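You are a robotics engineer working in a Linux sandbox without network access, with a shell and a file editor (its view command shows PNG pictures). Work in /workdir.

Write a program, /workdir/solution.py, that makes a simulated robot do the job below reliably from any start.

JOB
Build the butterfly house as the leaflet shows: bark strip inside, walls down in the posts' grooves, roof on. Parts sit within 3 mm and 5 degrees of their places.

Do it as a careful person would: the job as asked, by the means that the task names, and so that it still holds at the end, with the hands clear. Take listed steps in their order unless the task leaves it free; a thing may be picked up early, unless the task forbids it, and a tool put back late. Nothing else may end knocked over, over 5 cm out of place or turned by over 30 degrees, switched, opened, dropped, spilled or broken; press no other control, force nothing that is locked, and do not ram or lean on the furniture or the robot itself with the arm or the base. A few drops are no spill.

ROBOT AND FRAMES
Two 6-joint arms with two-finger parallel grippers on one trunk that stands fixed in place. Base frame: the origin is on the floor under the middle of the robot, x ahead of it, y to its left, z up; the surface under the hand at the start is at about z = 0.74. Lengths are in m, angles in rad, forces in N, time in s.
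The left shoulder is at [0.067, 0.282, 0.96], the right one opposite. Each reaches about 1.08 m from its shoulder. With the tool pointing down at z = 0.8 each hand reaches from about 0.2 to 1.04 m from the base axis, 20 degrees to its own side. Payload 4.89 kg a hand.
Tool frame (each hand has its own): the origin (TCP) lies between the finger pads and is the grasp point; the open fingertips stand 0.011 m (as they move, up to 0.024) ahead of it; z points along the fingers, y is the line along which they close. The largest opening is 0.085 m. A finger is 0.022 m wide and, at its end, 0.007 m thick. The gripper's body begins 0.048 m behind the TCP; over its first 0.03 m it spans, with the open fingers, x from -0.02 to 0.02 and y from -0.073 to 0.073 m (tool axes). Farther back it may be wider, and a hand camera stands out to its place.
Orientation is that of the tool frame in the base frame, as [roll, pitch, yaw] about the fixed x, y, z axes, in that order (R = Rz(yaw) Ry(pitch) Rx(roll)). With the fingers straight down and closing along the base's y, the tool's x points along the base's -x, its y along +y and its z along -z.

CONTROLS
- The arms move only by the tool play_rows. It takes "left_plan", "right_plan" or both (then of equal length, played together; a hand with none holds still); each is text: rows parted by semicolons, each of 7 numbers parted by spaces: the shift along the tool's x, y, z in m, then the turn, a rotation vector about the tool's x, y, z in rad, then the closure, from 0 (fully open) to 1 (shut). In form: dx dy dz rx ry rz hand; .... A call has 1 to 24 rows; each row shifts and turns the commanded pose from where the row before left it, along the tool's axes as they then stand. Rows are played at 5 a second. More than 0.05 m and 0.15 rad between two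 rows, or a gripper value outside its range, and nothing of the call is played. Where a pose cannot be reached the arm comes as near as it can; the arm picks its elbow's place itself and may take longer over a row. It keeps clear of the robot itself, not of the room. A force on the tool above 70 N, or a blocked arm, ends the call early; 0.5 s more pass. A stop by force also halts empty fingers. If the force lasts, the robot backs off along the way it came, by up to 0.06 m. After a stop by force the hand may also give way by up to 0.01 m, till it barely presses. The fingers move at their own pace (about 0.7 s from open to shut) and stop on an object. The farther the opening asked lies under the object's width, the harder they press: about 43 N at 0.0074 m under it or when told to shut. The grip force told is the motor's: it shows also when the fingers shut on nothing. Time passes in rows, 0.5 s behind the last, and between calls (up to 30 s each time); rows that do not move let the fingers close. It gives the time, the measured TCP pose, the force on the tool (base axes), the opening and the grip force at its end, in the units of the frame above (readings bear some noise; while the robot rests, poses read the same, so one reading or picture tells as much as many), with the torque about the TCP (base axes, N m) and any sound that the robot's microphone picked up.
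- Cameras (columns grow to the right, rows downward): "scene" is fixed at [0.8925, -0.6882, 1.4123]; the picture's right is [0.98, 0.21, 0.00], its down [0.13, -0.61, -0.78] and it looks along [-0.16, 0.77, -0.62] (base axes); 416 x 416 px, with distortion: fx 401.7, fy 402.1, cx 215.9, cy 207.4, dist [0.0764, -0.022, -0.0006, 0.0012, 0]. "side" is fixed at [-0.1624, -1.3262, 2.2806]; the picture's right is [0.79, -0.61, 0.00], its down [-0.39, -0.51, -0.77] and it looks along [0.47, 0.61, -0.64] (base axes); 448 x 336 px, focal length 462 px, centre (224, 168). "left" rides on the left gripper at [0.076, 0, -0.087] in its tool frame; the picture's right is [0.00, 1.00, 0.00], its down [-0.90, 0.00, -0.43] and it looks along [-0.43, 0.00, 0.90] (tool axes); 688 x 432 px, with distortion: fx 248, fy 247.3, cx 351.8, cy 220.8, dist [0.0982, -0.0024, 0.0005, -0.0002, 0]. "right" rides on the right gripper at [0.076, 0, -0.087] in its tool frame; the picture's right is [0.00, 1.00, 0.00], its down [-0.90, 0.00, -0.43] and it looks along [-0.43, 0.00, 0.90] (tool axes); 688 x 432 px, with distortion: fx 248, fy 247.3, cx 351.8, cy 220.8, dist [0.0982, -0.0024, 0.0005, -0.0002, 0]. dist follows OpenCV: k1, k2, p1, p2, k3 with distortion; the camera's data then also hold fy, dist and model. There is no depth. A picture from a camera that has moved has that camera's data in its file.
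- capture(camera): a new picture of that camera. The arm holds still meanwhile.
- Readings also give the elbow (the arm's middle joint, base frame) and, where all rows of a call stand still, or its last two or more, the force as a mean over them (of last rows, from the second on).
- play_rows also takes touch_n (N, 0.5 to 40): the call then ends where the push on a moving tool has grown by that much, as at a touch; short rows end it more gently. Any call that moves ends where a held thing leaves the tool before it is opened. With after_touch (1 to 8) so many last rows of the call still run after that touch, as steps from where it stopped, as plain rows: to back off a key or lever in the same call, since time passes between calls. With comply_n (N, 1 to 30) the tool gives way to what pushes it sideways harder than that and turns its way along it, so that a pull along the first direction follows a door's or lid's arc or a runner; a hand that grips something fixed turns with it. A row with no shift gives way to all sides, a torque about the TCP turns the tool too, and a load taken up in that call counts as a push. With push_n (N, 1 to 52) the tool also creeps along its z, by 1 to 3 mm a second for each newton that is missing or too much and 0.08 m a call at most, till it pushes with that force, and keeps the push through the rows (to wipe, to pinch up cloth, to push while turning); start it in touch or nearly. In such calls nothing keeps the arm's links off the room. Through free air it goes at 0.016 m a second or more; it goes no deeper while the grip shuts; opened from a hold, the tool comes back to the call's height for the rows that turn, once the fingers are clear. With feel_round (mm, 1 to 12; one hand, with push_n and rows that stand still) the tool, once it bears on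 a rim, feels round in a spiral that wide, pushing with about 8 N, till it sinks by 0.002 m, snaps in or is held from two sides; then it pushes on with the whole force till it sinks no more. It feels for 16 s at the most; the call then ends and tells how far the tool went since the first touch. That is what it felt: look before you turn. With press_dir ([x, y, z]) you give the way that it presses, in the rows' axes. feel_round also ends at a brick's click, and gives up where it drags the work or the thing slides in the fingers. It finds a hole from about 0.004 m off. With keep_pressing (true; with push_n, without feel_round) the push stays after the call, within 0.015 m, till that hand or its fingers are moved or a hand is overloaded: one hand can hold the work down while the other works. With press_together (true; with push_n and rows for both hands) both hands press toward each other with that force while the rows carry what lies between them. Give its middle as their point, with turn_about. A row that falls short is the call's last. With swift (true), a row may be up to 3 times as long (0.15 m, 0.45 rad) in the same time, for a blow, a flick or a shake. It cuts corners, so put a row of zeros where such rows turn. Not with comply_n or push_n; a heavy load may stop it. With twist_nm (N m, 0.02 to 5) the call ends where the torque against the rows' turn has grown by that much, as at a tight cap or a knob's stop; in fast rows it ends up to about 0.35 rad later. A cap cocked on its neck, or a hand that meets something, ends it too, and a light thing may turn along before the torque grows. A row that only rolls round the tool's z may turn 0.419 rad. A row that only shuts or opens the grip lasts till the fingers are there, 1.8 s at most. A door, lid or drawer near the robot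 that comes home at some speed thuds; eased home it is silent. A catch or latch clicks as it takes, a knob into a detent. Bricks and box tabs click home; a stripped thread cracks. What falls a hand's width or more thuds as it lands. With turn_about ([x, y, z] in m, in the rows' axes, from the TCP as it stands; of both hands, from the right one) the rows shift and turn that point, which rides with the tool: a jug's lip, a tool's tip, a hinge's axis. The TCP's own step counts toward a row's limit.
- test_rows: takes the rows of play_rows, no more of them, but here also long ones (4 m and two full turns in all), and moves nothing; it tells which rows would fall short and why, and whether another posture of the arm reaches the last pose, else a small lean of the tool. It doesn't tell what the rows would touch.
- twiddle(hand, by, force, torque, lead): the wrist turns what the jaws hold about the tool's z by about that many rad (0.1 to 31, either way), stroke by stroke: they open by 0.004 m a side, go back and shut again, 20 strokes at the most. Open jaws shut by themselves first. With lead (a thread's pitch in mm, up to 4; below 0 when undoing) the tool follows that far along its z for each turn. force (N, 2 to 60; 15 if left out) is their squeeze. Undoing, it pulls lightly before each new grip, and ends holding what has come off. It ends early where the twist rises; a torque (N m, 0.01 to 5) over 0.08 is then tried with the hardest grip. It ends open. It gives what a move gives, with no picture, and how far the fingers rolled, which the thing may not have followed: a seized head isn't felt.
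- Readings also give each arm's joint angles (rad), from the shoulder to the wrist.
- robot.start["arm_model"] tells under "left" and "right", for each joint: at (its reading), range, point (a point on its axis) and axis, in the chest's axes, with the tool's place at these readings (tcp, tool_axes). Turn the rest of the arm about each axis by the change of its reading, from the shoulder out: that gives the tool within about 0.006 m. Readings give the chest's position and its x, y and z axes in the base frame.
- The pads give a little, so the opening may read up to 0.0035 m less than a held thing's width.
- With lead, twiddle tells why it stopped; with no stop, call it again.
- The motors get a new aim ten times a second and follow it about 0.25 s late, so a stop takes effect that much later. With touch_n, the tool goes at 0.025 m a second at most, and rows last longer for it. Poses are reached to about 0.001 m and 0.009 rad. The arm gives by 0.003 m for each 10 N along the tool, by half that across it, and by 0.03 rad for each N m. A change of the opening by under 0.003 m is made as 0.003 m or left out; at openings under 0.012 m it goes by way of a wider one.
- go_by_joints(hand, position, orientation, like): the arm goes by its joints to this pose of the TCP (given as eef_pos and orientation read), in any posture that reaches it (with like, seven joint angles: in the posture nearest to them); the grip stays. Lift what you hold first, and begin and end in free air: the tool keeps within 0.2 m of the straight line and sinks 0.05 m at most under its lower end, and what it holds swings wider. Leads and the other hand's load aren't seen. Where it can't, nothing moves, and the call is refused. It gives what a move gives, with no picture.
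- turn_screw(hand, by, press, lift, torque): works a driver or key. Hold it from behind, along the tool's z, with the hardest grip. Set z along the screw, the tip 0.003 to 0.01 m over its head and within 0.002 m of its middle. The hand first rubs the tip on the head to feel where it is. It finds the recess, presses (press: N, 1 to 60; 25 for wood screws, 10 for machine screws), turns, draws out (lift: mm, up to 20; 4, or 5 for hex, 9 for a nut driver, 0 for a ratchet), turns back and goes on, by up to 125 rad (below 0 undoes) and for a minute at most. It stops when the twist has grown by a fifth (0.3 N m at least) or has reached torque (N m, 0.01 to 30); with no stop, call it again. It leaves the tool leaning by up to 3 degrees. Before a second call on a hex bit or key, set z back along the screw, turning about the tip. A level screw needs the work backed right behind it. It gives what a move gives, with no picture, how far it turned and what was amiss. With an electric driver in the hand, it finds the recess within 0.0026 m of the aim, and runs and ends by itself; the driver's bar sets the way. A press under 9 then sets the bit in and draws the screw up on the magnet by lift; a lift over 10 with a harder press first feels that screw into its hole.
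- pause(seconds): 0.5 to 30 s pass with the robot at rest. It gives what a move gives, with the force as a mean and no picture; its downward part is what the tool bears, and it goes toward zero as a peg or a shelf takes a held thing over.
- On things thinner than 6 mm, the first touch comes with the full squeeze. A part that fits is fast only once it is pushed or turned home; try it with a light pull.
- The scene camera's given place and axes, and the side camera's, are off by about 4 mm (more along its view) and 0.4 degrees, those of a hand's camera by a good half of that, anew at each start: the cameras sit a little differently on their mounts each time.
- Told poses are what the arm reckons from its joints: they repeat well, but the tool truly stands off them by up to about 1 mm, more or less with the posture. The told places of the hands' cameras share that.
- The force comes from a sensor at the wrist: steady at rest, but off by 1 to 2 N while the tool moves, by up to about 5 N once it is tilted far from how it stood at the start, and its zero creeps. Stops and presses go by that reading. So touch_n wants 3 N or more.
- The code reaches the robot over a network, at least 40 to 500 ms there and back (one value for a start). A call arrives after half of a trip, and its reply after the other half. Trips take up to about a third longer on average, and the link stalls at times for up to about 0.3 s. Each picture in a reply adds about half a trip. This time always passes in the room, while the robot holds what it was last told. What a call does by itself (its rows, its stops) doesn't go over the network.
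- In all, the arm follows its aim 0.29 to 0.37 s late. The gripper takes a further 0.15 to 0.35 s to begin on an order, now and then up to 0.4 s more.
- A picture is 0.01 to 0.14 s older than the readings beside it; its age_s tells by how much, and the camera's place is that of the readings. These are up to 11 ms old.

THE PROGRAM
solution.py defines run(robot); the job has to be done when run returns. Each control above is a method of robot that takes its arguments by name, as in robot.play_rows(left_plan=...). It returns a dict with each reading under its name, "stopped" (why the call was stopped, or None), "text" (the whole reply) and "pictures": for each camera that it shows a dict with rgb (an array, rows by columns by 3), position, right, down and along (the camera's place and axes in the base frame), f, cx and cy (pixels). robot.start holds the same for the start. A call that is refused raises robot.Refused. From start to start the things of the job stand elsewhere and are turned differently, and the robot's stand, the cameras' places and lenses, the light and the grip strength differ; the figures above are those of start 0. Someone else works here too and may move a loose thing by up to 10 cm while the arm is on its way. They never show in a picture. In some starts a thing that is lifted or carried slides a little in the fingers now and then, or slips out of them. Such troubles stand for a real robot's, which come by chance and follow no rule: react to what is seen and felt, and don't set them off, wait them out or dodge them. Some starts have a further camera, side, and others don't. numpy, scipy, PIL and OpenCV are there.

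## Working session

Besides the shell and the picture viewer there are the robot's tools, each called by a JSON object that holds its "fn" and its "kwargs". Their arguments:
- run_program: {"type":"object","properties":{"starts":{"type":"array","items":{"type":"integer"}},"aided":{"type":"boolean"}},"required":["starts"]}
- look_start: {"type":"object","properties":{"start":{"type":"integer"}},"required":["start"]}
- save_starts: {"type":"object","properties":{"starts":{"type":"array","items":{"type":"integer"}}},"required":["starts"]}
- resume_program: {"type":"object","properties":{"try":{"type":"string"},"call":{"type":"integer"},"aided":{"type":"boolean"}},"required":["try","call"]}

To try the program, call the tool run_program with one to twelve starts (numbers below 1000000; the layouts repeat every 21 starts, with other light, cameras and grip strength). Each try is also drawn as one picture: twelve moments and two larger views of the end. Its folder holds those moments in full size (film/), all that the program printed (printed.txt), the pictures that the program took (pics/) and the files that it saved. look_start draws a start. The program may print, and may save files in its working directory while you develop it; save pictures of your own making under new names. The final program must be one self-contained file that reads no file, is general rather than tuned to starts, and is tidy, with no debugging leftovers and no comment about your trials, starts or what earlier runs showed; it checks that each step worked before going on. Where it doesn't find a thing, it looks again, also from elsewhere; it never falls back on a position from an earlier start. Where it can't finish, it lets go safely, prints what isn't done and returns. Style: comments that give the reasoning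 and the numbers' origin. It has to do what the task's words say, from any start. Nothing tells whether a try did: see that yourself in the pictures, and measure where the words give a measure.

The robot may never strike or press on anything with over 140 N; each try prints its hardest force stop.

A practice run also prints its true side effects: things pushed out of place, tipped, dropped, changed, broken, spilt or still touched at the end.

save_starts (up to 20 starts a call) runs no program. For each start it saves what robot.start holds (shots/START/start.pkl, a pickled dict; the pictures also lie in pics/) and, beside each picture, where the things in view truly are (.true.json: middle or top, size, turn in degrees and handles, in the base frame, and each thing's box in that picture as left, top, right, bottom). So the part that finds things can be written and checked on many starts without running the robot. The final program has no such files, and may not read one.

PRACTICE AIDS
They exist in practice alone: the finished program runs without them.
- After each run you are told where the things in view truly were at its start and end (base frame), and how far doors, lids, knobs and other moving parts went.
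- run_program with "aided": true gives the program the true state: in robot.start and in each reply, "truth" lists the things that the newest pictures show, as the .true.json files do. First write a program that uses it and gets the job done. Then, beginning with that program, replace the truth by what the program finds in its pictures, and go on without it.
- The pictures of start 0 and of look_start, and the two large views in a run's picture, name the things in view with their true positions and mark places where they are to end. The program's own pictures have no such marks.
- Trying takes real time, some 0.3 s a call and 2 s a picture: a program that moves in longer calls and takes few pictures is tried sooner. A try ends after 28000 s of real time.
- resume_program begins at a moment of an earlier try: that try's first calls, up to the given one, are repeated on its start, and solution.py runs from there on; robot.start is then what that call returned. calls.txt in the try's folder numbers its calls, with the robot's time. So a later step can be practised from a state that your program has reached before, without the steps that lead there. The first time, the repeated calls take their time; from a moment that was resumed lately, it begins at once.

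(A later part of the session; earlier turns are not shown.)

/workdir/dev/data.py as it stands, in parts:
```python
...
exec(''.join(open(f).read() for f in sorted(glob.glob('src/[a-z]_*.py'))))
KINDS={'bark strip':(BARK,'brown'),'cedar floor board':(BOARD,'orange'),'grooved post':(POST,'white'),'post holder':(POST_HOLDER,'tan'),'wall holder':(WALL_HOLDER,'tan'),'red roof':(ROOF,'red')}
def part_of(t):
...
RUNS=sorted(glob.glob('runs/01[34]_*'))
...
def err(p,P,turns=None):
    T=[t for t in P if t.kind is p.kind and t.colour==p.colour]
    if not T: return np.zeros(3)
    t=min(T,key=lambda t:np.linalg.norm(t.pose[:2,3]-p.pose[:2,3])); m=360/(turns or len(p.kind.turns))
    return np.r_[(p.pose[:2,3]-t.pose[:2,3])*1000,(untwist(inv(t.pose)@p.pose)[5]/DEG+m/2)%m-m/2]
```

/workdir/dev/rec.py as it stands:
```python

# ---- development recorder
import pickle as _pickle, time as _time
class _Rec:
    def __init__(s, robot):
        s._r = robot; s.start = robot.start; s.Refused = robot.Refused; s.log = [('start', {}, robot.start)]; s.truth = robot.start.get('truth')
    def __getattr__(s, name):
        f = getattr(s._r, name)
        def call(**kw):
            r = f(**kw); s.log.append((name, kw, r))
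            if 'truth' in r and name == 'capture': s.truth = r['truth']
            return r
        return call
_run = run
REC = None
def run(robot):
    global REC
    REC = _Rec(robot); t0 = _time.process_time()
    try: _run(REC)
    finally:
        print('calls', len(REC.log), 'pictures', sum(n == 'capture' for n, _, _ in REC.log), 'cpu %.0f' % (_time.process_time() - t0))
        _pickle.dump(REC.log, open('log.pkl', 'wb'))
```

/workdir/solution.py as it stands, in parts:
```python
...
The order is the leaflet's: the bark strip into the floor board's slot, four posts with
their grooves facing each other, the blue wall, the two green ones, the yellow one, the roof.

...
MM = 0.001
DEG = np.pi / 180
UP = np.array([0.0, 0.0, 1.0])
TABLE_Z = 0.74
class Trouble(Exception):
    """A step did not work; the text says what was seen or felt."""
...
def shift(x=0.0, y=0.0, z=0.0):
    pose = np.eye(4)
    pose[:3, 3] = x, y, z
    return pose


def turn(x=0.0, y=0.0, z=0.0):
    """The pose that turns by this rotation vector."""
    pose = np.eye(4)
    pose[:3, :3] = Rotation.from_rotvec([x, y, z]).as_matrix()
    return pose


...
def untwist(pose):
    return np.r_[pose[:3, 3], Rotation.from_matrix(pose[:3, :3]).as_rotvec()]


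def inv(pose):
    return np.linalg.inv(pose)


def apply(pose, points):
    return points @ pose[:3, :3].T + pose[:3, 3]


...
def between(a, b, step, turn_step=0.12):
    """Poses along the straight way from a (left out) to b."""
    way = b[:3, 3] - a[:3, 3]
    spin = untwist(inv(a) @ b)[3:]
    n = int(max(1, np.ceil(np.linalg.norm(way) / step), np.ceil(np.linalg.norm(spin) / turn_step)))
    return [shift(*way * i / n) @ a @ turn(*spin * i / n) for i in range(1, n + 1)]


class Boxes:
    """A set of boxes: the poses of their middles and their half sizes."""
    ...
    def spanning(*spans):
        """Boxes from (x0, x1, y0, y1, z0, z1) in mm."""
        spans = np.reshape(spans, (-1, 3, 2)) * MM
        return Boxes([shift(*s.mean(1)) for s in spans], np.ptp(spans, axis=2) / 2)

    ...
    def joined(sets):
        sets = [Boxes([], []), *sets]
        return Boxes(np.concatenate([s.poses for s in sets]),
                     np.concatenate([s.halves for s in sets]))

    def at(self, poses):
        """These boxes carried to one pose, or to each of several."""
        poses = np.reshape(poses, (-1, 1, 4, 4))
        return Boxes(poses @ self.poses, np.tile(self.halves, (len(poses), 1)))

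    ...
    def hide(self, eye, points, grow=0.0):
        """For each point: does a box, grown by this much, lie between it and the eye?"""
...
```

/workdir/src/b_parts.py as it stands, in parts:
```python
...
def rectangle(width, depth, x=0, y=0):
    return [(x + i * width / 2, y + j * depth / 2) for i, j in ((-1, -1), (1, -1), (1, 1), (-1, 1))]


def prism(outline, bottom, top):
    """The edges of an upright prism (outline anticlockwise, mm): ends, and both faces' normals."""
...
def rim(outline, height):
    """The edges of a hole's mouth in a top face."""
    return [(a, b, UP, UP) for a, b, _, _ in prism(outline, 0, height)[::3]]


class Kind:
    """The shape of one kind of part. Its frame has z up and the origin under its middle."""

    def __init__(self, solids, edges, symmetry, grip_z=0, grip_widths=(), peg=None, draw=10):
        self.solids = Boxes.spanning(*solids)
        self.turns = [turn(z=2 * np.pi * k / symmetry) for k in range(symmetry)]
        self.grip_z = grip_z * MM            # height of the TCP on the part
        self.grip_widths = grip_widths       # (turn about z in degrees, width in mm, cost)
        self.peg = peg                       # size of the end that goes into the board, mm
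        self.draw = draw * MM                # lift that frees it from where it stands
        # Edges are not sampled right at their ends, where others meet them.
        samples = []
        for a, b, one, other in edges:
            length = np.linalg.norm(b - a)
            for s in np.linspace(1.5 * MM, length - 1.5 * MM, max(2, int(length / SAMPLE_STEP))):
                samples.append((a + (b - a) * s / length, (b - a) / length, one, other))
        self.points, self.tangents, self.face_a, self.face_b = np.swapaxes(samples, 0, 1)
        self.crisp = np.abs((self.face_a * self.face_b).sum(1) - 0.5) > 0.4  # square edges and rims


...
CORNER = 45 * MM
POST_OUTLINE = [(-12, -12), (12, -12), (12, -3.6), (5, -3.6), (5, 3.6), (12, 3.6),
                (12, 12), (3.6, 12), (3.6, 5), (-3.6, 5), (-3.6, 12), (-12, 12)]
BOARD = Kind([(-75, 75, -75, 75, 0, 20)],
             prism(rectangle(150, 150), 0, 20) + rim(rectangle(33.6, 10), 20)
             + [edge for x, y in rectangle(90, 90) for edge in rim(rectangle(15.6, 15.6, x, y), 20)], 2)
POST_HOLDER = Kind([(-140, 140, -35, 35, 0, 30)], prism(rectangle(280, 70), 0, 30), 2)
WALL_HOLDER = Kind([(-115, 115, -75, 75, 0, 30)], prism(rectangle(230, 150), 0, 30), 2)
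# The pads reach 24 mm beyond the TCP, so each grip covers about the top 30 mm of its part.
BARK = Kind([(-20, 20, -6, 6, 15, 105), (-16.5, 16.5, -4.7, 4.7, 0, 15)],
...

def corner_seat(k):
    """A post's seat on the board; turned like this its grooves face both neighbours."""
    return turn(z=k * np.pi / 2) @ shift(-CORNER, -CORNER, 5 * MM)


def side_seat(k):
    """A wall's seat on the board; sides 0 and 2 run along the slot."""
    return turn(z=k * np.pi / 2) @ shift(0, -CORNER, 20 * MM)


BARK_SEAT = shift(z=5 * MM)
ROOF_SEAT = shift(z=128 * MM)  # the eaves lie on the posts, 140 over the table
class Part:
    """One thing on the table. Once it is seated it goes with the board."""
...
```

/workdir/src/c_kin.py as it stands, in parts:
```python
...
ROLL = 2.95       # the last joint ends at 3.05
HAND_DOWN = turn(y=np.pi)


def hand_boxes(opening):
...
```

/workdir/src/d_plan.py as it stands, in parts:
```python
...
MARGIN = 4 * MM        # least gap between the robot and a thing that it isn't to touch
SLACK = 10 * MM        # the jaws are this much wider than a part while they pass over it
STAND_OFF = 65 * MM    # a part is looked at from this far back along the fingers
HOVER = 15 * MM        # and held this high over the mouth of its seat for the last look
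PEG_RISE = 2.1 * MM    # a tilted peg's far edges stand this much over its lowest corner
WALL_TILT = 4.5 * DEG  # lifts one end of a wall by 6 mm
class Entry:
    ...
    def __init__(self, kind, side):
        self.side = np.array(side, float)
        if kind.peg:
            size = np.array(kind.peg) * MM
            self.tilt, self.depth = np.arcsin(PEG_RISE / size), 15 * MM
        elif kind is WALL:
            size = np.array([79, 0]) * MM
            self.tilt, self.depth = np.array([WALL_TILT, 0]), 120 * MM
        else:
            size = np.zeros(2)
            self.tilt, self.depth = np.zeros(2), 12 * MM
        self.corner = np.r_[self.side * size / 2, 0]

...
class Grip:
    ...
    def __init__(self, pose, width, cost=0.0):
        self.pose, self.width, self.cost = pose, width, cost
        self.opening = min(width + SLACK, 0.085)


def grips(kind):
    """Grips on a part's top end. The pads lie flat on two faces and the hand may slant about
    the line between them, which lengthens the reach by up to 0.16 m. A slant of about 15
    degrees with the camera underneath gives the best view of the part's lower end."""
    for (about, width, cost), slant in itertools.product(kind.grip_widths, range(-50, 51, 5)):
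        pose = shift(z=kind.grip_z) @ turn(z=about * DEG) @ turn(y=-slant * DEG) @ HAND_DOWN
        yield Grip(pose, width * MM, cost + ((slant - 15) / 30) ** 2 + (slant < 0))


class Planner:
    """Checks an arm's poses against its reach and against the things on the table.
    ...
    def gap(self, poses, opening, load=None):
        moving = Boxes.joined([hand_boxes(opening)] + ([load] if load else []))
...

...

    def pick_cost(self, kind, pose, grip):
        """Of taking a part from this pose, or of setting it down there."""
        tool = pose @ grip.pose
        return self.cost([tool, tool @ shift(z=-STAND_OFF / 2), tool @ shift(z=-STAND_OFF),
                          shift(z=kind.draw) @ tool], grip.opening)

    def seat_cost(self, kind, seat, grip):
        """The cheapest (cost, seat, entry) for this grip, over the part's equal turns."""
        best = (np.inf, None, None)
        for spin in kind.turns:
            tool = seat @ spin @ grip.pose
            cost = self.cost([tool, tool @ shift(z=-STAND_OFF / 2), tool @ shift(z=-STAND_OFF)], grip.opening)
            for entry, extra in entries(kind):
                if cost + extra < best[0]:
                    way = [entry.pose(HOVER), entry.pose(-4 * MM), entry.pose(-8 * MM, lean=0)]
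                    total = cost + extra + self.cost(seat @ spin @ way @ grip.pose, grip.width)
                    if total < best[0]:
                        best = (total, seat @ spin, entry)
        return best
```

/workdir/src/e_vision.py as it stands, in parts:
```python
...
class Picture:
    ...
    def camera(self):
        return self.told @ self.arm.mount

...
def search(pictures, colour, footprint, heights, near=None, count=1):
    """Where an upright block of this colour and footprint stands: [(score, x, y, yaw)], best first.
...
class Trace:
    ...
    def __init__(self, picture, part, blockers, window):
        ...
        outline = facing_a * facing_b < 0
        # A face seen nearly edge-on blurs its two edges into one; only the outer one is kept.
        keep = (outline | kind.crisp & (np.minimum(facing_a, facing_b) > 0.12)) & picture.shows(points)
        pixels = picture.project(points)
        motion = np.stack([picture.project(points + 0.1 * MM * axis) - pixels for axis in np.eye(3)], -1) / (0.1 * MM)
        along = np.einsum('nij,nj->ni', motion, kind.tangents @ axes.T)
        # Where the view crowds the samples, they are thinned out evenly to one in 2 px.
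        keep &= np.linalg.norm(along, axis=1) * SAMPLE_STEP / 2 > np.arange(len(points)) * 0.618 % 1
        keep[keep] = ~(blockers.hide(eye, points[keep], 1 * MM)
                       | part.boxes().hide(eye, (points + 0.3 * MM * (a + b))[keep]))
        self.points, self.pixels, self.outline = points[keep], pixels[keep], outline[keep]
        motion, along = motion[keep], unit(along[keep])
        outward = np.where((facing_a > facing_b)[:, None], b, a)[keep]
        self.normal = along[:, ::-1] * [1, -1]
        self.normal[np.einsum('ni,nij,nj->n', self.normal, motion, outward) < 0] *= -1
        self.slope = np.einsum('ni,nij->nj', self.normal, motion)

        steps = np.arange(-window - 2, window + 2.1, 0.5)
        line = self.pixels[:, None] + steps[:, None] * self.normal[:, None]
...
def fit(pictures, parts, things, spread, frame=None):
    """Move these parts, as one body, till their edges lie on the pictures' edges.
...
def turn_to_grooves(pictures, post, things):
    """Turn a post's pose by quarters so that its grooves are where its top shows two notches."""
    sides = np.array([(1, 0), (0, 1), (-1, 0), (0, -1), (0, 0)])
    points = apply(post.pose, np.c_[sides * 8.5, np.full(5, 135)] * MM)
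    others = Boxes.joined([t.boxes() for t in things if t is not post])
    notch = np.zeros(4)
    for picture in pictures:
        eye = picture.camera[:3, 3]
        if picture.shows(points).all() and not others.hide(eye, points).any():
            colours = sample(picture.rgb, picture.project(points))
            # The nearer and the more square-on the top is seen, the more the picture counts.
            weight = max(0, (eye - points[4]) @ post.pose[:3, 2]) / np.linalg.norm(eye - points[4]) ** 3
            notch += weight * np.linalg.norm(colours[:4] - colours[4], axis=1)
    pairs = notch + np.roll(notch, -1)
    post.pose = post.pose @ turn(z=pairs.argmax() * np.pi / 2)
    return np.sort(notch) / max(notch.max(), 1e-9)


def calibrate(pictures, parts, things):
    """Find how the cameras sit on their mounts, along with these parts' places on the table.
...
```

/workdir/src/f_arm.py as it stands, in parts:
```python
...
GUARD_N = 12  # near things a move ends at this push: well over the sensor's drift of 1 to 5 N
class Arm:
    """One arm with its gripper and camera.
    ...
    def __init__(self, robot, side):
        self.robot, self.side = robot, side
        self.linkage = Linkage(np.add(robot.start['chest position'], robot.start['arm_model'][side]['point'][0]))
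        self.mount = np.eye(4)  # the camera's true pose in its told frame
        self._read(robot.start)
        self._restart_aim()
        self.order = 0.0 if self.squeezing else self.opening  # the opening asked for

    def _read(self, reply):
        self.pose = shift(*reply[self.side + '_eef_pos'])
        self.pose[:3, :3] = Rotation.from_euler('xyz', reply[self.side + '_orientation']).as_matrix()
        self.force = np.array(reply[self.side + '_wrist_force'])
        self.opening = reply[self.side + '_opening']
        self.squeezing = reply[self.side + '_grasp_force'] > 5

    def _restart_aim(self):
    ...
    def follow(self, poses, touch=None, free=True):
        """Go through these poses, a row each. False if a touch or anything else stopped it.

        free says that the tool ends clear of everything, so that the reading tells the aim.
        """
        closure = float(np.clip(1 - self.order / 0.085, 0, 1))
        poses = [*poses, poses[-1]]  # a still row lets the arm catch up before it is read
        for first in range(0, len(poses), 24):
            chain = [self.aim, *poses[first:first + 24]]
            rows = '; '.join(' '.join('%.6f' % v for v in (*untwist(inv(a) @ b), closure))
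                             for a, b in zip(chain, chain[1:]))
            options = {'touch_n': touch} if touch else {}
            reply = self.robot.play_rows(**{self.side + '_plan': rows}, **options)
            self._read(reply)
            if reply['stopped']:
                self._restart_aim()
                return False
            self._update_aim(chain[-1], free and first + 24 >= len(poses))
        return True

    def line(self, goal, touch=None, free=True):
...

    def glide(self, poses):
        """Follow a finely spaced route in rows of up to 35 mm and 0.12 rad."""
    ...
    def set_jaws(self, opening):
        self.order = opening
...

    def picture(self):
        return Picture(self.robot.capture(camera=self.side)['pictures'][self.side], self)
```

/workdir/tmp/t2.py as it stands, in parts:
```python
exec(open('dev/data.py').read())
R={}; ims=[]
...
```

View /workdir/tmp/a.png

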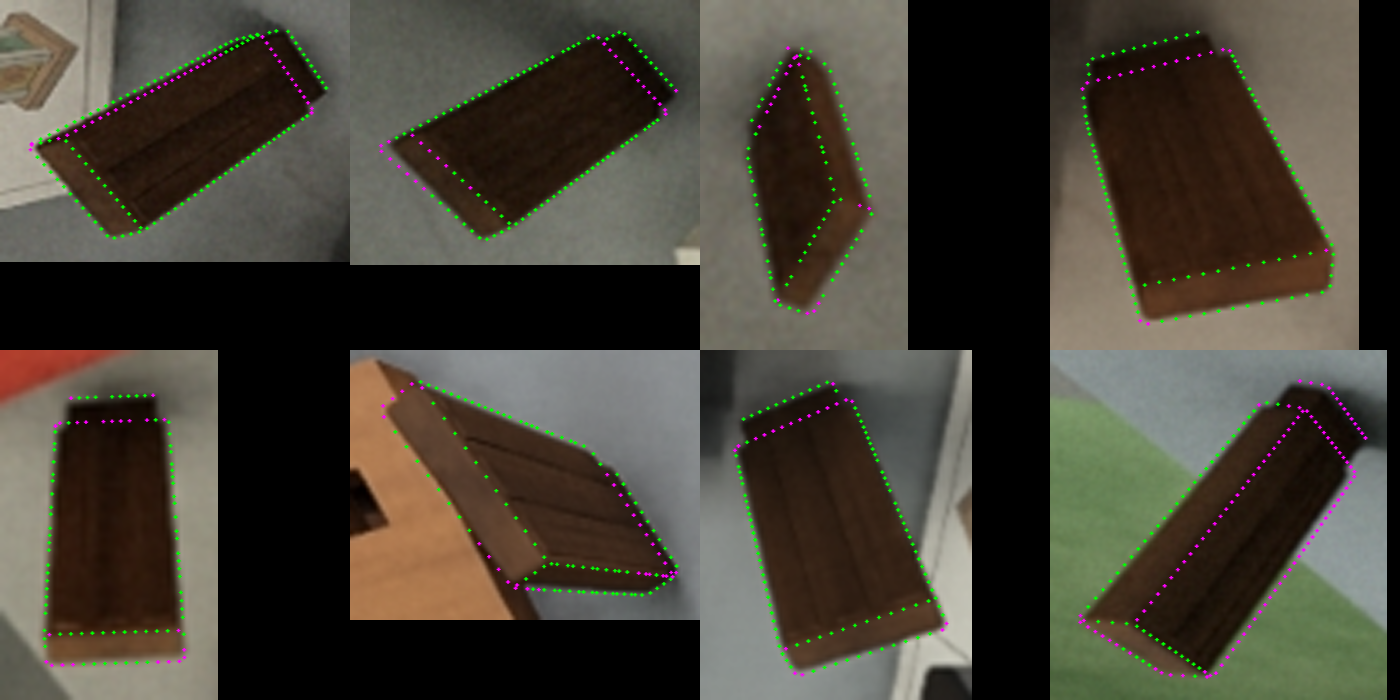

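```bash
cd /workdir; python - <<'E'
s=open('src/e_vision.py').read()
s=s.replace('''        keep[keep] = ~(blockers.hide(eye, points[keep], 1 * MM)
                       | part.boxes().hide(eye, (points + 0.3 * MM * (a + b))[keep]))
''','''        keep[keep] = ~(blockers.hide(eye, points[keep], 1 * MM) | part.boxes().hide(eye, points[keep], -1 * MM))
''')
s=s.replace('''    pairs = notch + np.roll(notch, -1)
    post.pose = post.pose @ turn(z=pairs.argmax() * np.pi / 2)
    return np.sort(notch) / max(notch.max(), 1e-9)
''','''    post.pose = post.pose @ turn(z=(notch + np.roll(notch, -1)).argmax() * np.pi / 2)
''')
open('src/e_vision.py','w').write(s)

s=open('src/b_parts.py').read()
a=s.index("class Kind:"); b=s.index("        # Edges are not sampled")
s=s[:a]+'''class Kind:
    """The shape of one kind of part. Its frame has z up and the origin under its middle.

    The first of its solids is its body. holds are the ways to grip it, each as (turn about z in
    degrees, width between the pads, height of the TCP, cost); draw is the lift that frees it.
    """

    def __init__(self, solids, edges, symmetry, holds=(), peg=None, draw=10):
        self.solids = Boxes.spanning(*solids)
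        self.turns = [turn(z=2 * np.pi * k / symmetry) for k in range(symmetry)]
        self.holds, self.peg, self.draw = holds, peg, draw * MM
'''+s[b:]
a=s.index("# The pads reach"); b=s.index("def corner_seat")
s=s[:a]+'''# The pads reach 24 mm beyond the TCP, so each grip covers the top 20 to 30 mm of its part.
BARK = Kind([(-20, 20, -6, 6, 15, 105), (-16.5, 16.5, -4.7, 4.7, 0, 15)],
            prism(BARK_OUTLINE, 15, 105) + prism(rectangle(33, 9.4), 0, 15)[1::3], 2,
            [(0, 12, 98, 0), (180, 12, 98, 0), (90, 40, 96, 1.5), (270, 40, 96, 1.5)], peg=(33, 9.4))
POST = Kind([(-12, 12, -12, 12, 15, 135), (-7.5, 7.5, -7.5, 7.5, 0, 15)], prism(POST_OUTLINE, 15, 135), 1,
            [(about, 24, 127, 0) for about in range(0, 360, 90)], peg=(15, 15), draw=22)
# A wall that faces the arm from far off can only be reached by its two ends.
WALL = Kind([(-39.5, 39.5, -3, 3, 0, 119)], prism(rectangle(79, 6), 0, 119), 2,
            [(0, 6, 118, 0), (180, 6, 118, 0), (90, 79, 111, 6), (270, 79, 111, 6)], draw=30)
# The roof: eaves, plug, two steps that enclose the pyramid, and the round knob.
ROOF = Kind([(-72, 72, -72, 72, 12, 18), (-41, 41, -41, 41, 0, 12), (-50, 50, -50, 50, 18, 33),
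             (-28, 28, -28, 28, 33, 45), (-11, 11, -11, 11, 45, 77)], prism(rectangle(144, 144), 12, 18), 4,
            [(about, 23.7, 80, 0) for about in range(0, 360, 15)])
POSTS_IN_HOLDER = [shift(x * MM, 0, 15 * MM) for x in (-115, -60, -5, 50)]
WALL_SLOT_HEIGHT = 8 * MM


'''+s[b:]
s=s.replace("BOARD = Kind(","BARK_OUTLINE = [(-18, -6), (18, -6), (20, -4), (20, 4), (18, 6), (-18, 6), (-20, 4), (-20, -4)]\nBOARD = Kind(")
open('src/b_parts.py','w').write(s)

s=open('src/d_plan.py').read()
s=s.replace('''        self.opening = min(width + SLACK, 0.085)
''','''        self.opening = min(width + SLACK, OPEN)
        # Fingers on a wall's ends would meet the posts; it is let go this high and slides home.
        self.early = 30 * MM if width > 0.07 else 0.0
''')
s=s.replace('''    for (about, width, cost), slant in itertools.product(kind.grip_widths, range(-50, 51, 5)):
        pose = shift(z=kind.grip_z) @''','''    for (about, width, height, cost), slant in itertools.product(kind.holds, range(-50, 51, 5)):
        pose = shift(z=height * MM) @''')
s=s.replace('''        return self.cost([tool, tool @ shift(z=-STAND_OFF / 2), tool @ shift(z=-STAND_OFF),
                          shift(z=kind.draw) @ tool], grip.opening)
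''','''        return self._leave_cost(tool, grip, shift(z=kind.draw) @ tool)

    def _leave_cost(self, tool, grip, *more):
        """Of the way between a part and the stand-off, where the jaws open wide for the camera."""
        back = tool @ shift(z=-STAND_OFF)
        cost = self.cost([tool, tool @ shift(z=-STAND_OFF / 2), back, *more], grip.opening)
        return cost if np.isinf(cost) or self.gap([back], OPEN) > MARGIN else np.inf
''')
s=s.replace('''            tool = seat @ spin @ grip.pose
            cost = self.cost([tool, tool @ shift(z=-STAND_OFF / 2), tool @ shift(z=-STAND_OFF)], grip.opening)
''','''            cost = self._leave_cost(seat @ spin @ shift(z=grip.early) @ grip.pose, grip)
''')
s=s.replace("way = [entry.pose(HOVER),","way = [entry.pose(entry.hover),")
s=s.replace("best = (total, seat @ spin, entry)","best = (total, spin, entry)").replace("The cheapest (cost, seat, entry)","The cheapest (cost, turn, entry)")
s=s.replace("HOVER = 15 * MM        # and held this high over the mouth of its seat for the last look\n","")
s=s.replace('''        self.corner = np.r_''','''        self.hover = (30 if kind.peg else 16) * MM  # height over the mouth for the last look
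        self.corner = np.r_''')
s+='''
class Plan:
    """Who takes which part how, and the seat (in the board's frame) or table pose it goes to."""

    def __init__(self, cost=np.inf, part=None, arm=None, grip=None, seat=None, entry=None, spot=None):
        self.cost, self.part, self.arm, self.grip = cost, part, arm, grip
        self.seat, self.entry, self.spot = seat, entry, spot


def direct_plan(arms, part, seat, board, things):
    """The cheapest way to take a part from where it is straight to a seat."""
    best = Plan()
    for arm in arms:
        planner = Planner(arm.linkage, things)
        for grip in sorted(grips(part.kind), key=lambda grip: grip.cost):
            if grip.cost >= best.cost:
                break
            cost = grip.cost + planner.pick_cost(part.kind, part.pose, grip)
            if cost < best.cost:
                more, spin, entry = planner.seat_cost(part.kind, board.pose @ seat, grip)
                if cost + more < best.cost:
                    best = Plan(cost + more, part, arm, grip, seat @ spin, entry)
    return best


def free_spots(things):
    """Places on the table well clear of all things. They lie among them, so not off the table."""
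    corners = np.concatenate([apply(t.pose, t.kind.points)[:, :2] for t in things])
    spots = np.mgrid[0.5:1.0:0.02, -0.4:0.4:0.02].reshape(2, -1).T
    spots = spots[Delaunay(corners).find_simplex(spots) >= 0]
    boxes = Boxes.joined([t.boxes() for t in things])
    pillar = Boxes.spanning((-1, 1, -1, 1, 0, 200))
    room = np.array([pillar.at(shift(x, y, TABLE_Z)).gap(boxes, 0.07) for x, y in spots])
    chosen = []
    for spot in spots[room > 0.035][np.argsort(np.linalg.norm(spots - (0.7, 0), axis=1)[room > 0.035]
                                               - 4 * room[room > 0.035])]:
        if all(np.linalg.norm(spot - other) > 0.06 for other in chosen):
            chosen.append(spot)
    return chosen[:6]


def staging_plan(arms, part, seat, board, things):
    """A way to stand a part on the table where another grip or the other arm can carry on."""
    planners = [Planner(arm.linkage, things) for arm in arms]
    picks = [(grip.cost + planner.pick_cost(part.kind, part.pose, grip), arm, planner, grip)
             for arm, planner in zip(arms, planners) for grip in grips(part.kind)]
    picks = sorted((pick for pick in picks if np.isfinite(pick[0])), key=lambda pick: pick[0])[:40]
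    best = Plan()
    for (x, y), yaw in itertools.product(free_spots(things), np.arange(0, 360 / len(part.kind.turns), 30)):
        spot = shift(x, y, TABLE_Z) @ turn(z=yaw * DEG)
        first = Plan()
        for (cost, arm, planner, grip), spin in itertools.product(picks, part.kind.turns):
            if cost < min(first.cost, best.cost):
                cost += planner.pick_cost(part.kind, spot @ spin, grip)
                if cost < first.cost:
                    first = Plan(cost, part, arm, grip, spot=spot @ spin)
        if first.cost < best.cost:
            first.cost += direct_plan(arms, Part(part.name, part.kind, part.colour, spot), seat, board, things).cost
            best = min(best, first, key=lambda plan: plan.cost)
    return best

'''
s=s.replace("    def pick_cost","    def pick_cost").replace("\nclass Plan:","\nclass Plan:")
open('src/d_plan.py','w').write(s)
s=open('src/c_kin.py').read()
s=s.replace("HAND_DOWN = turn(y=np.pi)\n","HAND_DOWN = turn(y=np.pi)\nOPEN = 0.085      # the jaws' widest opening\n")
open('src/c_kin.py','w').write(s)
s=open('src/f_arm.py').read()
s=s.replace("self.order / 0.085","self.order / OPEN")
s=s.replace("        self.mount = np.eye(4)","        self.part = self.grip = None  # what the hand holds, and how\n        self.mount = np.eye(4)")
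s=s.replace('''        self.squeezing = reply[self.side + '_grasp_force'] > 5
''','''        if self.part:
            self.part.pose = self.pose @ inv(self.grip.pose)
''').replace("self.order = 0.0 if self.squeezing else self.opening","self.order = self.opening")
s=s.replace('''    def picture(self):''','''    def holding(self):
        """The pads give, so the opening may read up to 3.5 mm under the part's width."""
        return -3.6 * MM < self.opening - self.grip.width < 2.5 * MM

    def picture(self):''')
open('src/f_arm.py','w').write(s)
E
cat > src/g_job.py <<'E'

# ----------------------------------------------------------------------------- the job

SEEN = 0.42  # share of a part's edges to be found: a part gives over 0.5, a wrong place under 0.4
ON_TABLE = (3 * MM, 3 * MM, 0.7 * MM, 0, 0, 3 * DEG)  # in z it is the arm's own error
ROUGH = (6 * MM, 6 * MM, 0, 0, 0, 10 * DEG)           # how far off a search by colour is
# Survey poses of the left hand (x, y, z, turn, slant), mirrored for the right one. The
# three turns at one place are what tells the camera's seat on its mount.
SURVEY = [(0.72, 0.45, 1.10, 0, 12), (0.75, 0.08, 1.10, 0, 12),
          (0.80, 0.22, 1.02, 100, 0), (0.80, 0.22, 1.02, -10, 0), (0.80, 0.22, 1.02, -120, 0)]
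PARKED = (0.45, 0.55, 1.08, 17, 0)


def station(arm, x, y, z, about, slant):
    side = np.sign(arm.linkage.shoulder[1])
    return shift(x, y * side, z) @ turn(z=about * side * DEG) @ turn(y=-slant * DEG) @ HAND_DOWN


def apart(kind, a, b):
    """Distance of the middles and least angle between two poses of a part."""
    middle = kind.solids.poses[0, :3, 3]
    return (np.linalg.norm(apply(a, middle) - apply(b, middle)),
            min(np.linalg.norm(untwist(inv(a @ spin) @ b)[3:]) for spin in kind.turns))


class Job:
    def __init__(self, robot):
        self.arms = [Arm(robot, 'left'), Arm(robot, 'right')]
        self.board = Part('floor board', BOARD, 'orange')
        self.post_holder = Part('post holder', POST_HOLDER, 'tan')
        self.wall_holder = Part('wall holder', WALL_HOLDER, 'tan')
        self.bark = Part('bark strip', BARK, 'brown')
        self.posts = [Part(f'post {n}', POST, 'white') for n in range(1, 5)]
        self.blue = Part('blue wall', WALL, 'blue')
        self.greens = [Part(f'green wall {n}', WALL, 'green') for n in (1, 2)]
        self.yellow = Part('yellow wall', WALL, 'yellow')
        self.roof = Part('roof', ROOF, 'red')
        self.parts = [self.bark, *self.posts, self.blue, *self.greens, self.yellow, self.roof]

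    def things(self, *without):
        everything = [self.board, self.post_holder, self.wall_holder, *self.parts]
        return [thing for thing in everything if thing.pose is not None and thing not in without]

    def house(self):
        return [self.board] + [part for part in self.parts if part.seat is not None]

    # -- moving about

    def travel(self, arm, goal):
        load = arm.part.kind.solids.at(inv(arm.grip.pose)) if arm.part else None
        route = Planner(arm.linkage, self.things(arm.part)).route(arm.aim, goal, arm.opening, load)
        if route is None:
            raise Trouble(f'the {arm.side} hand has no free way')
        if not arm.glide(route):
            raise Trouble(f'the {arm.side} hand was stopped on its way')

    def park(self, arm):
        if np.linalg.norm(arm.pose[:3, 3] - station(arm, *PARKED)[:3, 3]) > 0.02:
            self.travel(arm, station(arm, *PARKED))

    def clear_for(self, arm):
        for other in self.arms:
            if other is not arm:
                self.park(other)

    # -- looking

    def tour(self, stations):
        pictures = []
        for arm in self.arms:
            self.clear_for(arm)
            for place in stations:
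                self.travel(arm, station(arm, *place))
                pictures.append(arm.picture())
        return pictures

    def find(self, pictures, parts, lift=0.0):
        """Search for these parts, all alike, standing this high over the table."""
        kind = parts[0].kind
        middle, half = kind.solids.poses[0, 2, 3] + lift, kind.solids.halves[0]
        heights = middle + half[2] * (np.linspace(-0.2, 0.9, 4) if half[2] > 0.03 else np.array([0.8]))
        found = []
        for score, x, y, yaw in search(pictures, parts[0].colour, 2 * half[:2], heights, count=len(parts) + 1):
            trial = Part('', kind, parts[0].colour, shift(x, y, TABLE_Z + lift) @ turn(z=yaw))
            found.append((score + fit(pictures, [trial], self.things(*parts), ROUGH), trial.pose))
        for part, (score, pose) in zip(parts, sorted(found, key=lambda f: -f[0])):
            part.pose = pose

    def find_posts(self, pictures):
        """White on grey is too faint for the search, but the holder tells where they stand."""
        options = []
        for spin in POST_HOLDER.turns:
            for post, place in zip(self.posts, POSTS_IN_HOLDER):
                post.pose = self.post_holder.pose @ spin @ place
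            support = 0
            for post in self.posts:
                turn_to_grooves(pictures, post, self.things())
                support += fit(pictures, [post], self.things(), (1 * MM, 1 * MM, 0, 0, 0, 1 * DEG))
            options.append((support, [post.pose for post in self.posts]))
        for post, pose in zip(self.posts, max(options, key=lambda option: option[0])[1]):
            post.pose = pose

    def survey(self):
        pictures = self.tour(SURVEY)
        for flat in (self.board, self.roof, self.post_holder, self.wall_holder):
            self.find(pictures, [flat])
        calibrate(pictures, self.things(), self.things())
        self.find(pictures, [self.bark])
        for walls in ([self.blue], self.greens, [self.yellow]):
            self.find(pictures, walls, WALL_SLOT_HEIGHT)
        self.find_posts(pictures)
        calibrate(pictures, self.things(), self.things())

    def see_house(self, picture):
        house = self.house()
        before = [part.pose for part in house]
        support = fit([picture], house, self.things(), ON_TABLE)
        note('house', support, before[0], self.board.pose)
        if support < SEEN:
            for part, pose in zip(house, before):
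                part.pose = pose
            raise Trouble('the house is not where it was')

    def see_held(self, arm, picture):
        """Measure how the part lies in the fingers. The pads fix it sideways; in their plane
        it may have slid or swung, which the second, looser fit is for."""
        part, before = arm.part, arm.part.pose
        swivel = (3 if part.kind is ROOF else 0.5) * DEG  # a round knob can turn between the pads
        results = []
        for looseness, handicap in ((1, 0), (5, 0.06)):
            part.pose = before
            spread = (1.5 * MM * looseness, 0.7 * MM, 1.5 * MM * looseness, 0.4 * DEG, 1.5 * DEG * looseness, swivel)
            results.append((fit([picture], [part], self.things(), spread, arm.pose) - handicap, part.pose))
        support, part.pose = max(results, key=lambda result: result[0])
        note('held', support, arm.grip.pose, inv(part.pose) @ arm.pose)
        if support < SEEN:
            part.pose = before
        arm.grip.pose = inv(part.pose) @ arm.pose

    # -- taking and letting go

    def take(self, plan):
        """Look at the part from close by, grip it and lift it free."""
        arm, part, grip = plan.arm, plan.part, plan.grip
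        self.clear_for(arm)
        self.travel(arm, part.pose @ grip.pose @ shift(z=-STAND_OFF))
        picture, before = arm.picture(), part.pose
        support = fit([picture], [part], self.things(), (3 * MM, 3 * MM, 0.5 * MM, 0.3 * DEG, 0.3 * DEG, 3 * DEG))
        note('part', support, before, part.pose)
        if support < SEEN:
            part.pose = before
            raise Trouble(f'the {part.name} is not where it was')
        tool = part.pose @ grip.pose
        arm.set_jaws(grip.opening)
        if not arm.follow(between(arm.aim, tool @ shift(z=-0.04), 0.02) + between(tool @ shift(z=-0.04), tool, 0.01), GUARD_N):
            raise Trouble(f'the hand met something on its way to the {part.name}')
        tool = arm.pose
        arm.set_jaws(0)
        grip.pose = inv(part.pose) @ tool
        arm.part, arm.grip = part, grip
        if not arm.holding():
            raise Trouble(f'the jaws closed to {arm.opening / MM:.0f} mm on the {part.name}')
        if not arm.line(shift(z=part.kind.draw) @ arm.aim, GUARD_N + 8):
            raise Trouble(f'the {part.name} does not come free')

    def let_go(self, arm):
        """Open a little, draw back along the fingers, and open wide for the camera."""
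        opening, arm.part = arm.grip.opening, None
        arm.set_jaws(opening)
        arm.line(arm.aim @ shift(z=-STAND_OFF))
        arm.set_jaws(OPEN)

    def set_down(self, plan):
        """Stand the held part on the table."""
        arm = plan.arm
        self.travel(arm, shift(z=0.03) @ plan.spot @ arm.grip.pose)
        self.see_held(arm, arm.picture())
        arm.line(shift(z=0.01) @ plan.spot @ arm.grip.pose, GUARD_N)
        arm.follow(between(arm.aim, shift(z=-0.015) @ arm.aim, 1.5 * MM), TOUCH_N, free=False)
        self.let_go(arm)
        support = fit([arm.picture()], [plan.part], self.things(), ON_TABLE)
        note('stood', support, plan.spot, plan.part.pose)

    # -- putting in

    def put(self, plan):
        arm, part, entry = plan.arm, plan.part, plan.entry
        self.travel(arm, self.board.pose @ plan.seat @ entry.pose(entry.hover) @ arm.grip.pose)
        for attempt in range(5):
            picture = arm.picture()
            self.see_held(arm, picture)
            self.see_house(picture)
            seat = self.board.pose @ plan.seat
            if part.kind is WALL:
                seat = self.between_grooves(picture, seat)
            insertion = Insertion(arm, seat, entry)
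            if insertion.run():
                break
            note('again', 0)
            insertion.back_out()
        else:
            raise Trouble(f'the {part.name} does not go in')
        self.let_go(arm)
        picture = arm.picture()
        part.pose = self.board.pose @ plan.seat
        self.see_house(picture)
        part.pose = seat = self.board.pose @ plan.seat
        support = fit([picture], [part], self.things(), (0.7 * MM, 0.7 * MM, 4 * MM, 0.7 * DEG, 0.7 * DEG, 1.5 * DEG))
        note('seated', support, seat, part.pose)
        part.pose, part.seat = seat, plan.seat

    def between_grooves(self, picture, seat):
        """A wall's seat as the tops of its two posts stand: they may lean a little in their holes."""
        mouths, ends = [], [apply(seat, np.array([x * CORNER, 0, 0.12])) for x in (-1, 1)]
        for end in ends:
            post = min(self.posts, key=lambda post: np.linalg.norm(post.pose[:3, 3] - end))
            upright = post.pose
            support = fit([picture], [post], self.things(), (0.4 * MM, 0.4 * MM, 0, 0.6 * DEG, 0.6 * DEG, 1.2 * DEG))
            note('post', support, upright @ shift(z=0.135), post.pose @ shift(z=0.135))
            mouth = end + 0.2 * (apply(seat, 0.12 * UP) - end)  # in the middle of the groove
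            mouths.append(apply(post.pose @ inv(upright), mouth) if support > SEEN else mouth)
            post.pose = upright
        a, b = apply(inv(seat), np.array(mouths))
        return seat @ shift(*(a + b)[:2] / 2) @ turn(z=np.arctan2(*(b - a)[1::-1]))

    # -- the whole

    def choose(self, now, later, seats):
        """The next move for one of the parts now, such that the rest also find seats in reach."""
        parts = now + later

        def plan(i, k, others_seated):
            ghosts = [Part('', parts[0].kind, '', self.board.pose @ seat)
                      for n, seat in enumerate(seats) if n != k and others_seated]
            return direct_plan(self.arms, parts[i], seats[k], self.board, self.things(parts[i]) + ghosts)

        pairs = list(itertools.product(range(len(parts)), range(len(seats))))
        plans = {(i, k): plan(i, k, False) for i, k in pairs if i < len(now)}
        afterwards = {(i, k): min(plan(i, k, True).cost, STAGING_COST) for i, k in pairs if len(parts) > 1}
        _, i, k = min((min(plans[i, order[i]].cost, STAGING_COST)
                       + sum(afterwards[j, n] for j, n in enumerate(order) if j != i), i, order[i])
                      for order in itertools.permutations(range(len(seats))) for i in range(len(now)))
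        best = plans[i, k]
        if best.cost >= STAGING_COST:
            best = staging_plan(self.arms, parts[i], seats[k], self.board, self.things(parts[i]))
        if np.isinf(best.cost):
            raise Trouble(f'no grip on the {parts[i].name} is in reach')
        return best

    def install(self, parts, seats, later=()):
        """Put each of these parts into one of the seats; those for later get what is left."""
        while now := [part for part in parts if part.seat is None]:
            taken = [part.seat[:3, 3] for part in self.parts if part.seat is not None]
            free = [seat for seat in seats if not any(np.allclose(seat[:3, 3], place) for place in taken)]
            plan = self.choose(now, list(later), free)
            note(f'\n{plan.part.name} {plan.arm.side} cost {plan.cost:.1f} w {plan.grip.width / MM:.0f} slant '
                 f'{np.arcsin(-plan.grip.pose[2, 0]) / DEG:.0f}' + (' staged' if plan.seat is None else f' {plan.entry.side}'))
            self.take(plan)
            if plan.seat is None:
                self.set_down(plan)
            else:
                self.put(plan)

    def build(self):
        self.survey()
        self.install([self.bark], [BARK_SEAT])
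        self.install(self.posts, [corner_seat(k) for k in range(4)])
        self.install([self.blue], [side_seat(0), side_seat(2)], later=[self.yellow])
        self.install(self.greens, [side_seat(1), side_seat(3)])
        self.install([self.yellow], [side_seat(0), side_seat(2)])
        self.install([self.roof], [ROOF_SEAT])
        for arm in self.arms:
            self.park(arm)


def note(text, support=None, a=None, b=None):
    more = '' if support is None else ' %.2f' % support
    if a is not None:
        more += ' [' + ' '.join('%.1f' % v for v in untwist(inv(a) @ b) / ([MM] * 3 + [DEG] * 3)) + ']'
    print(text + more, end='; ')


def run(robot):
    job = Job(robot)
    try:
        job.build()
    except Trouble as trouble:
        print('Not finished:', trouble)
E
cat > src/f_insert.py <<'E'

# ----------------------------------------------------------------------------- going in

TOUCH_N = 3.5  # just over the force sensor's wander in motion


class Insertion:
    """One attempt to bring the held part from over its seat down into it."""

    def __init__(self, arm, seat, entry):
        self.arm, self.seat, self.entry = arm, seat, entry

    def tool(self, *where, **how):
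        return self.seat @ self.entry.pose(*where, **how) @ self.arm.grip.pose

    def place(self, point):
        """Where this point of the part is, from its own place at the mouth, in the seat's axes."""
        return apply(inv(self.seat) @ self.arm.part.pose, point) - point - self.entry.depth * UP

    def height(self):
        return self.place(self.entry.corner)[2]

    def sink(self, height, touch, step=1.2 * MM):
        """Straight down till the corner is at this height; False at a touch before that."""
        goal = shift(z=height - self.height()) @ self.arm.aim
        return self.arm.follow(between(self.arm.aim, goal, step), touch, free=False)

    def run(self):
        kind = self.arm.part.kind
        entered = self.enter_peg() if kind.peg else self.enter_wall() if kind is WALL else self.enter_roof()
        return entered and self.go_home()

    def back_out(self):
        self.arm.line(shift(z=self.entry.hover - self.height()) @ self.arm.aim)

    def enter_peg(self):
        """The tilted peg's lowest corner dips into the hole, slides on to the hole's corner and
        draws the loose board along a little. The far edges are then sure to clear the rim."""
        arm = self.arm
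        if not arm.line(self.tool(4 * MM, -3 * MM), GUARD_N):
            return False
        free = arm.force[2]
        touched = not self.sink(-4.5 * MM, TOUCH_N)
        note('touch %d h %.1f F %.1f' % (touched, self.height() / MM, arm.force[2] - free))
        if touched and arm.force[2] - free > 1.5:
            arm.line(shift(z=1 * MM) @ arm.aim, free=False)
        # The touch tells the height better than the pictures: there the corner is 1.5 mm deep.
        lift = self.height() + 1.5 * MM if touched else 0.0
        start = self.height() - lift
        way = [(start, -3, 1), (start, -1.5, 1), (start, 0, 1), (start, 1, 1), (start, 2, 1)]
        way += [(min(start, -depth * MM), out, lean) for depth, out, lean in (
            (2.5, 2, 1), (3.3, 2, 1), (4, 2, 1), (4.5, 2.2, 0.8), (5.2, 2.4, 0.6), (6, 2.5, 0.4), (7, 2.5, 0.2), (8, 2.5, 0))]
        poses = [self.tool(height + lift, out * MM, lean) for height, out, lean in way]
        done = arm.follow([arm.aim @ inv(poses[0]) @ pose for pose in poses[1:]], 8, free=False)
        note('slide %d h %.1f F %s' % (done, self.height() / MM, arm.force))
        return self.height() < -5 * MM

    def line_up(self, point, aside):
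        """Bring this point of a wall to a quarter of a millimetre of the line through its grooves.

        The arm moves in steps of about 1 mm but reads far finer, so it tries till a reading fits.
        """
        arm = self.arm
        for nudge in (0, 0.7, -0.7, 0.4, -0.4, 0.7, -0.7, 0):
            miss = self.place(point)[1] - aside
            if abs(miss) < 0.25 * MM:
                break
            arm.line(shift(*self.seat[:3, :3] @ [nudge * MM, -miss, 0]) @ arm.aim, free=False)
        note('up %.1f' % ((self.place(point)[1] - aside) / MM))

    def find_groove(self, corner):
        """Lower one corner of a wall 4 mm into its groove, feeling to both sides if need be."""
        lead = self.place(corner)[2] - self.height()
        for aside in (0, 0.9, -0.9, 1.8, -1.8, 2.7, -2.7):
            self.line_up(corner, aside * MM)
            self.sink(-4 * MM - lead, TOUCH_N)
            note('peck %.1f h %.1f' % (aside, self.place(corner)[2] / MM))
            if self.place(corner)[2] < -2.7 * MM:
                return True
            self.arm.line(shift(z=2 * MM) @ self.arm.aim, free=False)
        return False

    def enter_wall(self):
        """One end goes in well clear of its groove's bottom and then leans that post back by a
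        millimetre, which leaves the other end as much room. Then the wall is levelled."""
        arm, corner = self.arm, self.entry.corner
        if not (arm.line(self.tool(3 * MM, -2 * MM), GUARD_N) and self.find_groove(corner)):
            return False
        arm.line(shift(*self.seat[:3, 0] * (self.entry.side[0] * 1.3 * MM - self.place(corner)[0])) @ arm.aim, free=False)
        if not self.find_groove(-corner):
            return False
        return arm.follow(between(arm.aim, self.tool(-18 * MM, lean=0), 3 * MM, 1 * DEG), 8, free=False)

    def enter_roof(self):
        """The plug's edges are chamfered and the walls give way, so it goes straight in."""
        return self.arm.line(self.tool(4 * MM), GUARD_N)

    def go_home(self):
        """Down to the seat; it is reached if the part comes to bear no more than 2 mm short."""
        arm, bottom = self.arm, self.arm.grip.early - self.entry.depth
        if self.height() > bottom + 12 * MM:
            self.sink(bottom + 6 * MM, 8, 5 * MM)
        touched = not self.sink(bottom - (0 if arm.grip.early else 4 * MM), 6)
        note('home %d %.1f F %s' % (touched, (self.height() - bottom) / MM, arm.force))
        return self.height() < bottom + 2.5 * MM

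E
python - <<'E'
s=open('/workdir/src/d_plan.py').read()
s=s.replace("PEG_RISE =","STAGING_COST = 12      # dearer plans give way to setting the part down and gripping it anew\nPEG_RISE =",1)
open('/workdir/src/d_plan.py','w').write(s)
E
cat > dev/build.sh <<'E'
#!/bin/bash
cd /workdir; cat src/[a-z]_*.py > solution.py; [ "$1" = final ] || cat dev/rec.py >> solution.py; python -m py_compile solution.py && wc -l solution.py
E
chmod +x dev/build.sh; dev/build.sh
cat > tmp/t.py <<'E'
exec(open('dev/data.py').read())
import time
for run in RUNS:
    t0=time.time(); A,pics,P=load(run); J=Job(A['left'].robot); J.arms=list(A.values()); J.tour=lambda s:pics[:10]; J.survey()
    E=np.array([err(p,P,4 if p.kind is BOARD else None) for p in J.things()]); print(run[-7:],np.hypot(E[:,0],E[:,1]).max().round(1),np.abs(E[:,2]).max().round(1),'%.0fs'%(time.time()-t0),end=' ')
    def take(plan): pass
    def put(plan): plan.part.seat=plan.seat; plan.part.pose=J.board.pose@plan.seat
    def set_down(plan): plan.part.pose=plan.spot; print(plan.spot[:2,3],end='')
    J.take,J.put,J.set_down,J.survey,J.park=take,put,set_down,lambda:0,lambda a:0
    note=lambda t,*a: print(t.replace('\n','').replace(' cost','').replace('slant ','s').replace('left','L').replace('right','R').split('[')[0],end='| ')
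    try: J.build()
    except Trouble as e: print(e)
    print('%.0fs'%(time.time()-t0))
E
python tmp/t.py
```

```text
1311 solution.py
start11 1.9 0.4 10s bark strip R 2.4 w 40 s40 | post 1 L 1.5 w 24 s45 | post 2 L 0.0 w 24 s20 | post 3 L 0.1 w 24 s25 staged| [ 0.72 -0.02]post 3 R 0.0 w 24 s20 | post 4 L 0.2 w 24 s30 | blue wall R 0.9 w 6 s35 | green wall 1 R 0.7 w 6 s20 | green wall 2 R 0.7 w 6 s15 | yellow wall R 0.0 w 6 s15 | roof R 0.0 w 24 s15 | 17s
_start5 5.6 27.4 10s bark strip L 2.6 w 12 s-20 | post 1 L 0.3 w 24 s15 | post 2 L 0.0 w 24 s15 | post 3 L 0.0 w 24 s15 | post 4 L 0.0 w 24 s15 | blue wall R 0.0 w 6 s15 | green wall 1 R 6.4 w 79 s15 | green wall 2 R 0.9 w 6 s0 | yellow wall R 0.0 w 6 s15 | roof L 0.0 w 24 s15 | 11s
start13 0.9 1.2 9s bark strip L 0.0 w 12 s15 | post 1 L 0.0 w 24 s15 | post 2 L 0.0 w 24 s15 | post 3 L 0.0 w 24 s20 | post 4 L 0.0 w 24 s20 | blue wall R 0.0 w 6 s15 | green wall 1 R 6.3 w 79 s10 | green wall 2 R 0.7 w 6 s15 | yellow wall R 0.0 w 6 s15 | roof L 0.0 w 24 s15 | 11s
start16 1.4 1.1 9s bark strip L 3.7 w 12 s-20 | post 1 L 0.1 w 24 s25 | post 2 L 0.1 w 24 s5 | post 3 L 0.0 w 24 s15 | post 4 L 0.3 w 24 s20 | blue wall R 0.0 w 6 s15 | green wall 1 R 0.9 w 6 s0 | green wall 2 R 1.1 w 6 s35 | yellow wall R 0.0 w 6 s15 | roof L 0.0 w 24 s15 | 11s
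start18 1.2 0.7 10s bark strip L 0.0 w 12 s15 | post 1 L 0.7 w 24 s35 | post 2 L 0.1 w 24 s5 | post 3 L 0.0 w 24 s15 | post 4 L 0.0 w 24 s15 | blue wall R 6.5 w 79 s20 | green wall 1 R 0.7 w 6 s15 | green wall 2 R 6.5 w 79 s20 | yellow wall R 0.0 w 6 s15 | roof L 0.0 w 24 s15 | 11s
start19 1.2 0.5 10s bark strip L 0.0 w 12 s15 | post 3 L 0.6 w 24 s10 | post 1 L 0.7 w 24 s15 | post 2 L 0.0 w 24 s15 | post 4 L 0.0 w 24 s15 | blue wall R 0.0 w 6 s15 | green wall 1 R 0.7 w 6 s15 | green wall 2 R 0.7 w 6 s15 | yellow wall L 0.0 w 6 s15 | roof L 0.0 w 24 s15 | 12s
start27 1.1 0.7 10s bark strip R 1.7 w 12 s45 | post 1 L 0.1 w 24 s20 | post 2 L 0.0 w 24 s15 | post 3 L 0.4 w 24 s35 | post 4 R 1.9 w 24 s35 | blue wall R 0.6 w 6 s35 | green wall 1 R 0.7 w 6 s15 | green wall 2 R 0.7 w 6 s15 | yellow wall R 0.0 w 6 s15 | roof R 0.0 w 24 s15 | 13s
start35 1.6 0.7 9s bark strip R 0.0 w 12 s15 | post 1 L 0.2 w 24 s30 | post 2 L 0.0 w 24 s15 | post 3 L 0.6 w 24 s10 | post 4 L 0.6 w 24 s30 | blue wall R 1.0 w 6 s35 | green wall 1 R 0.7 w 6 s20 | green wall 2 R 1.0 w 6 s30 | yellow wall R 0.0 w 6 s15 | roof L 0.0 w 24 s15 | 11s
```

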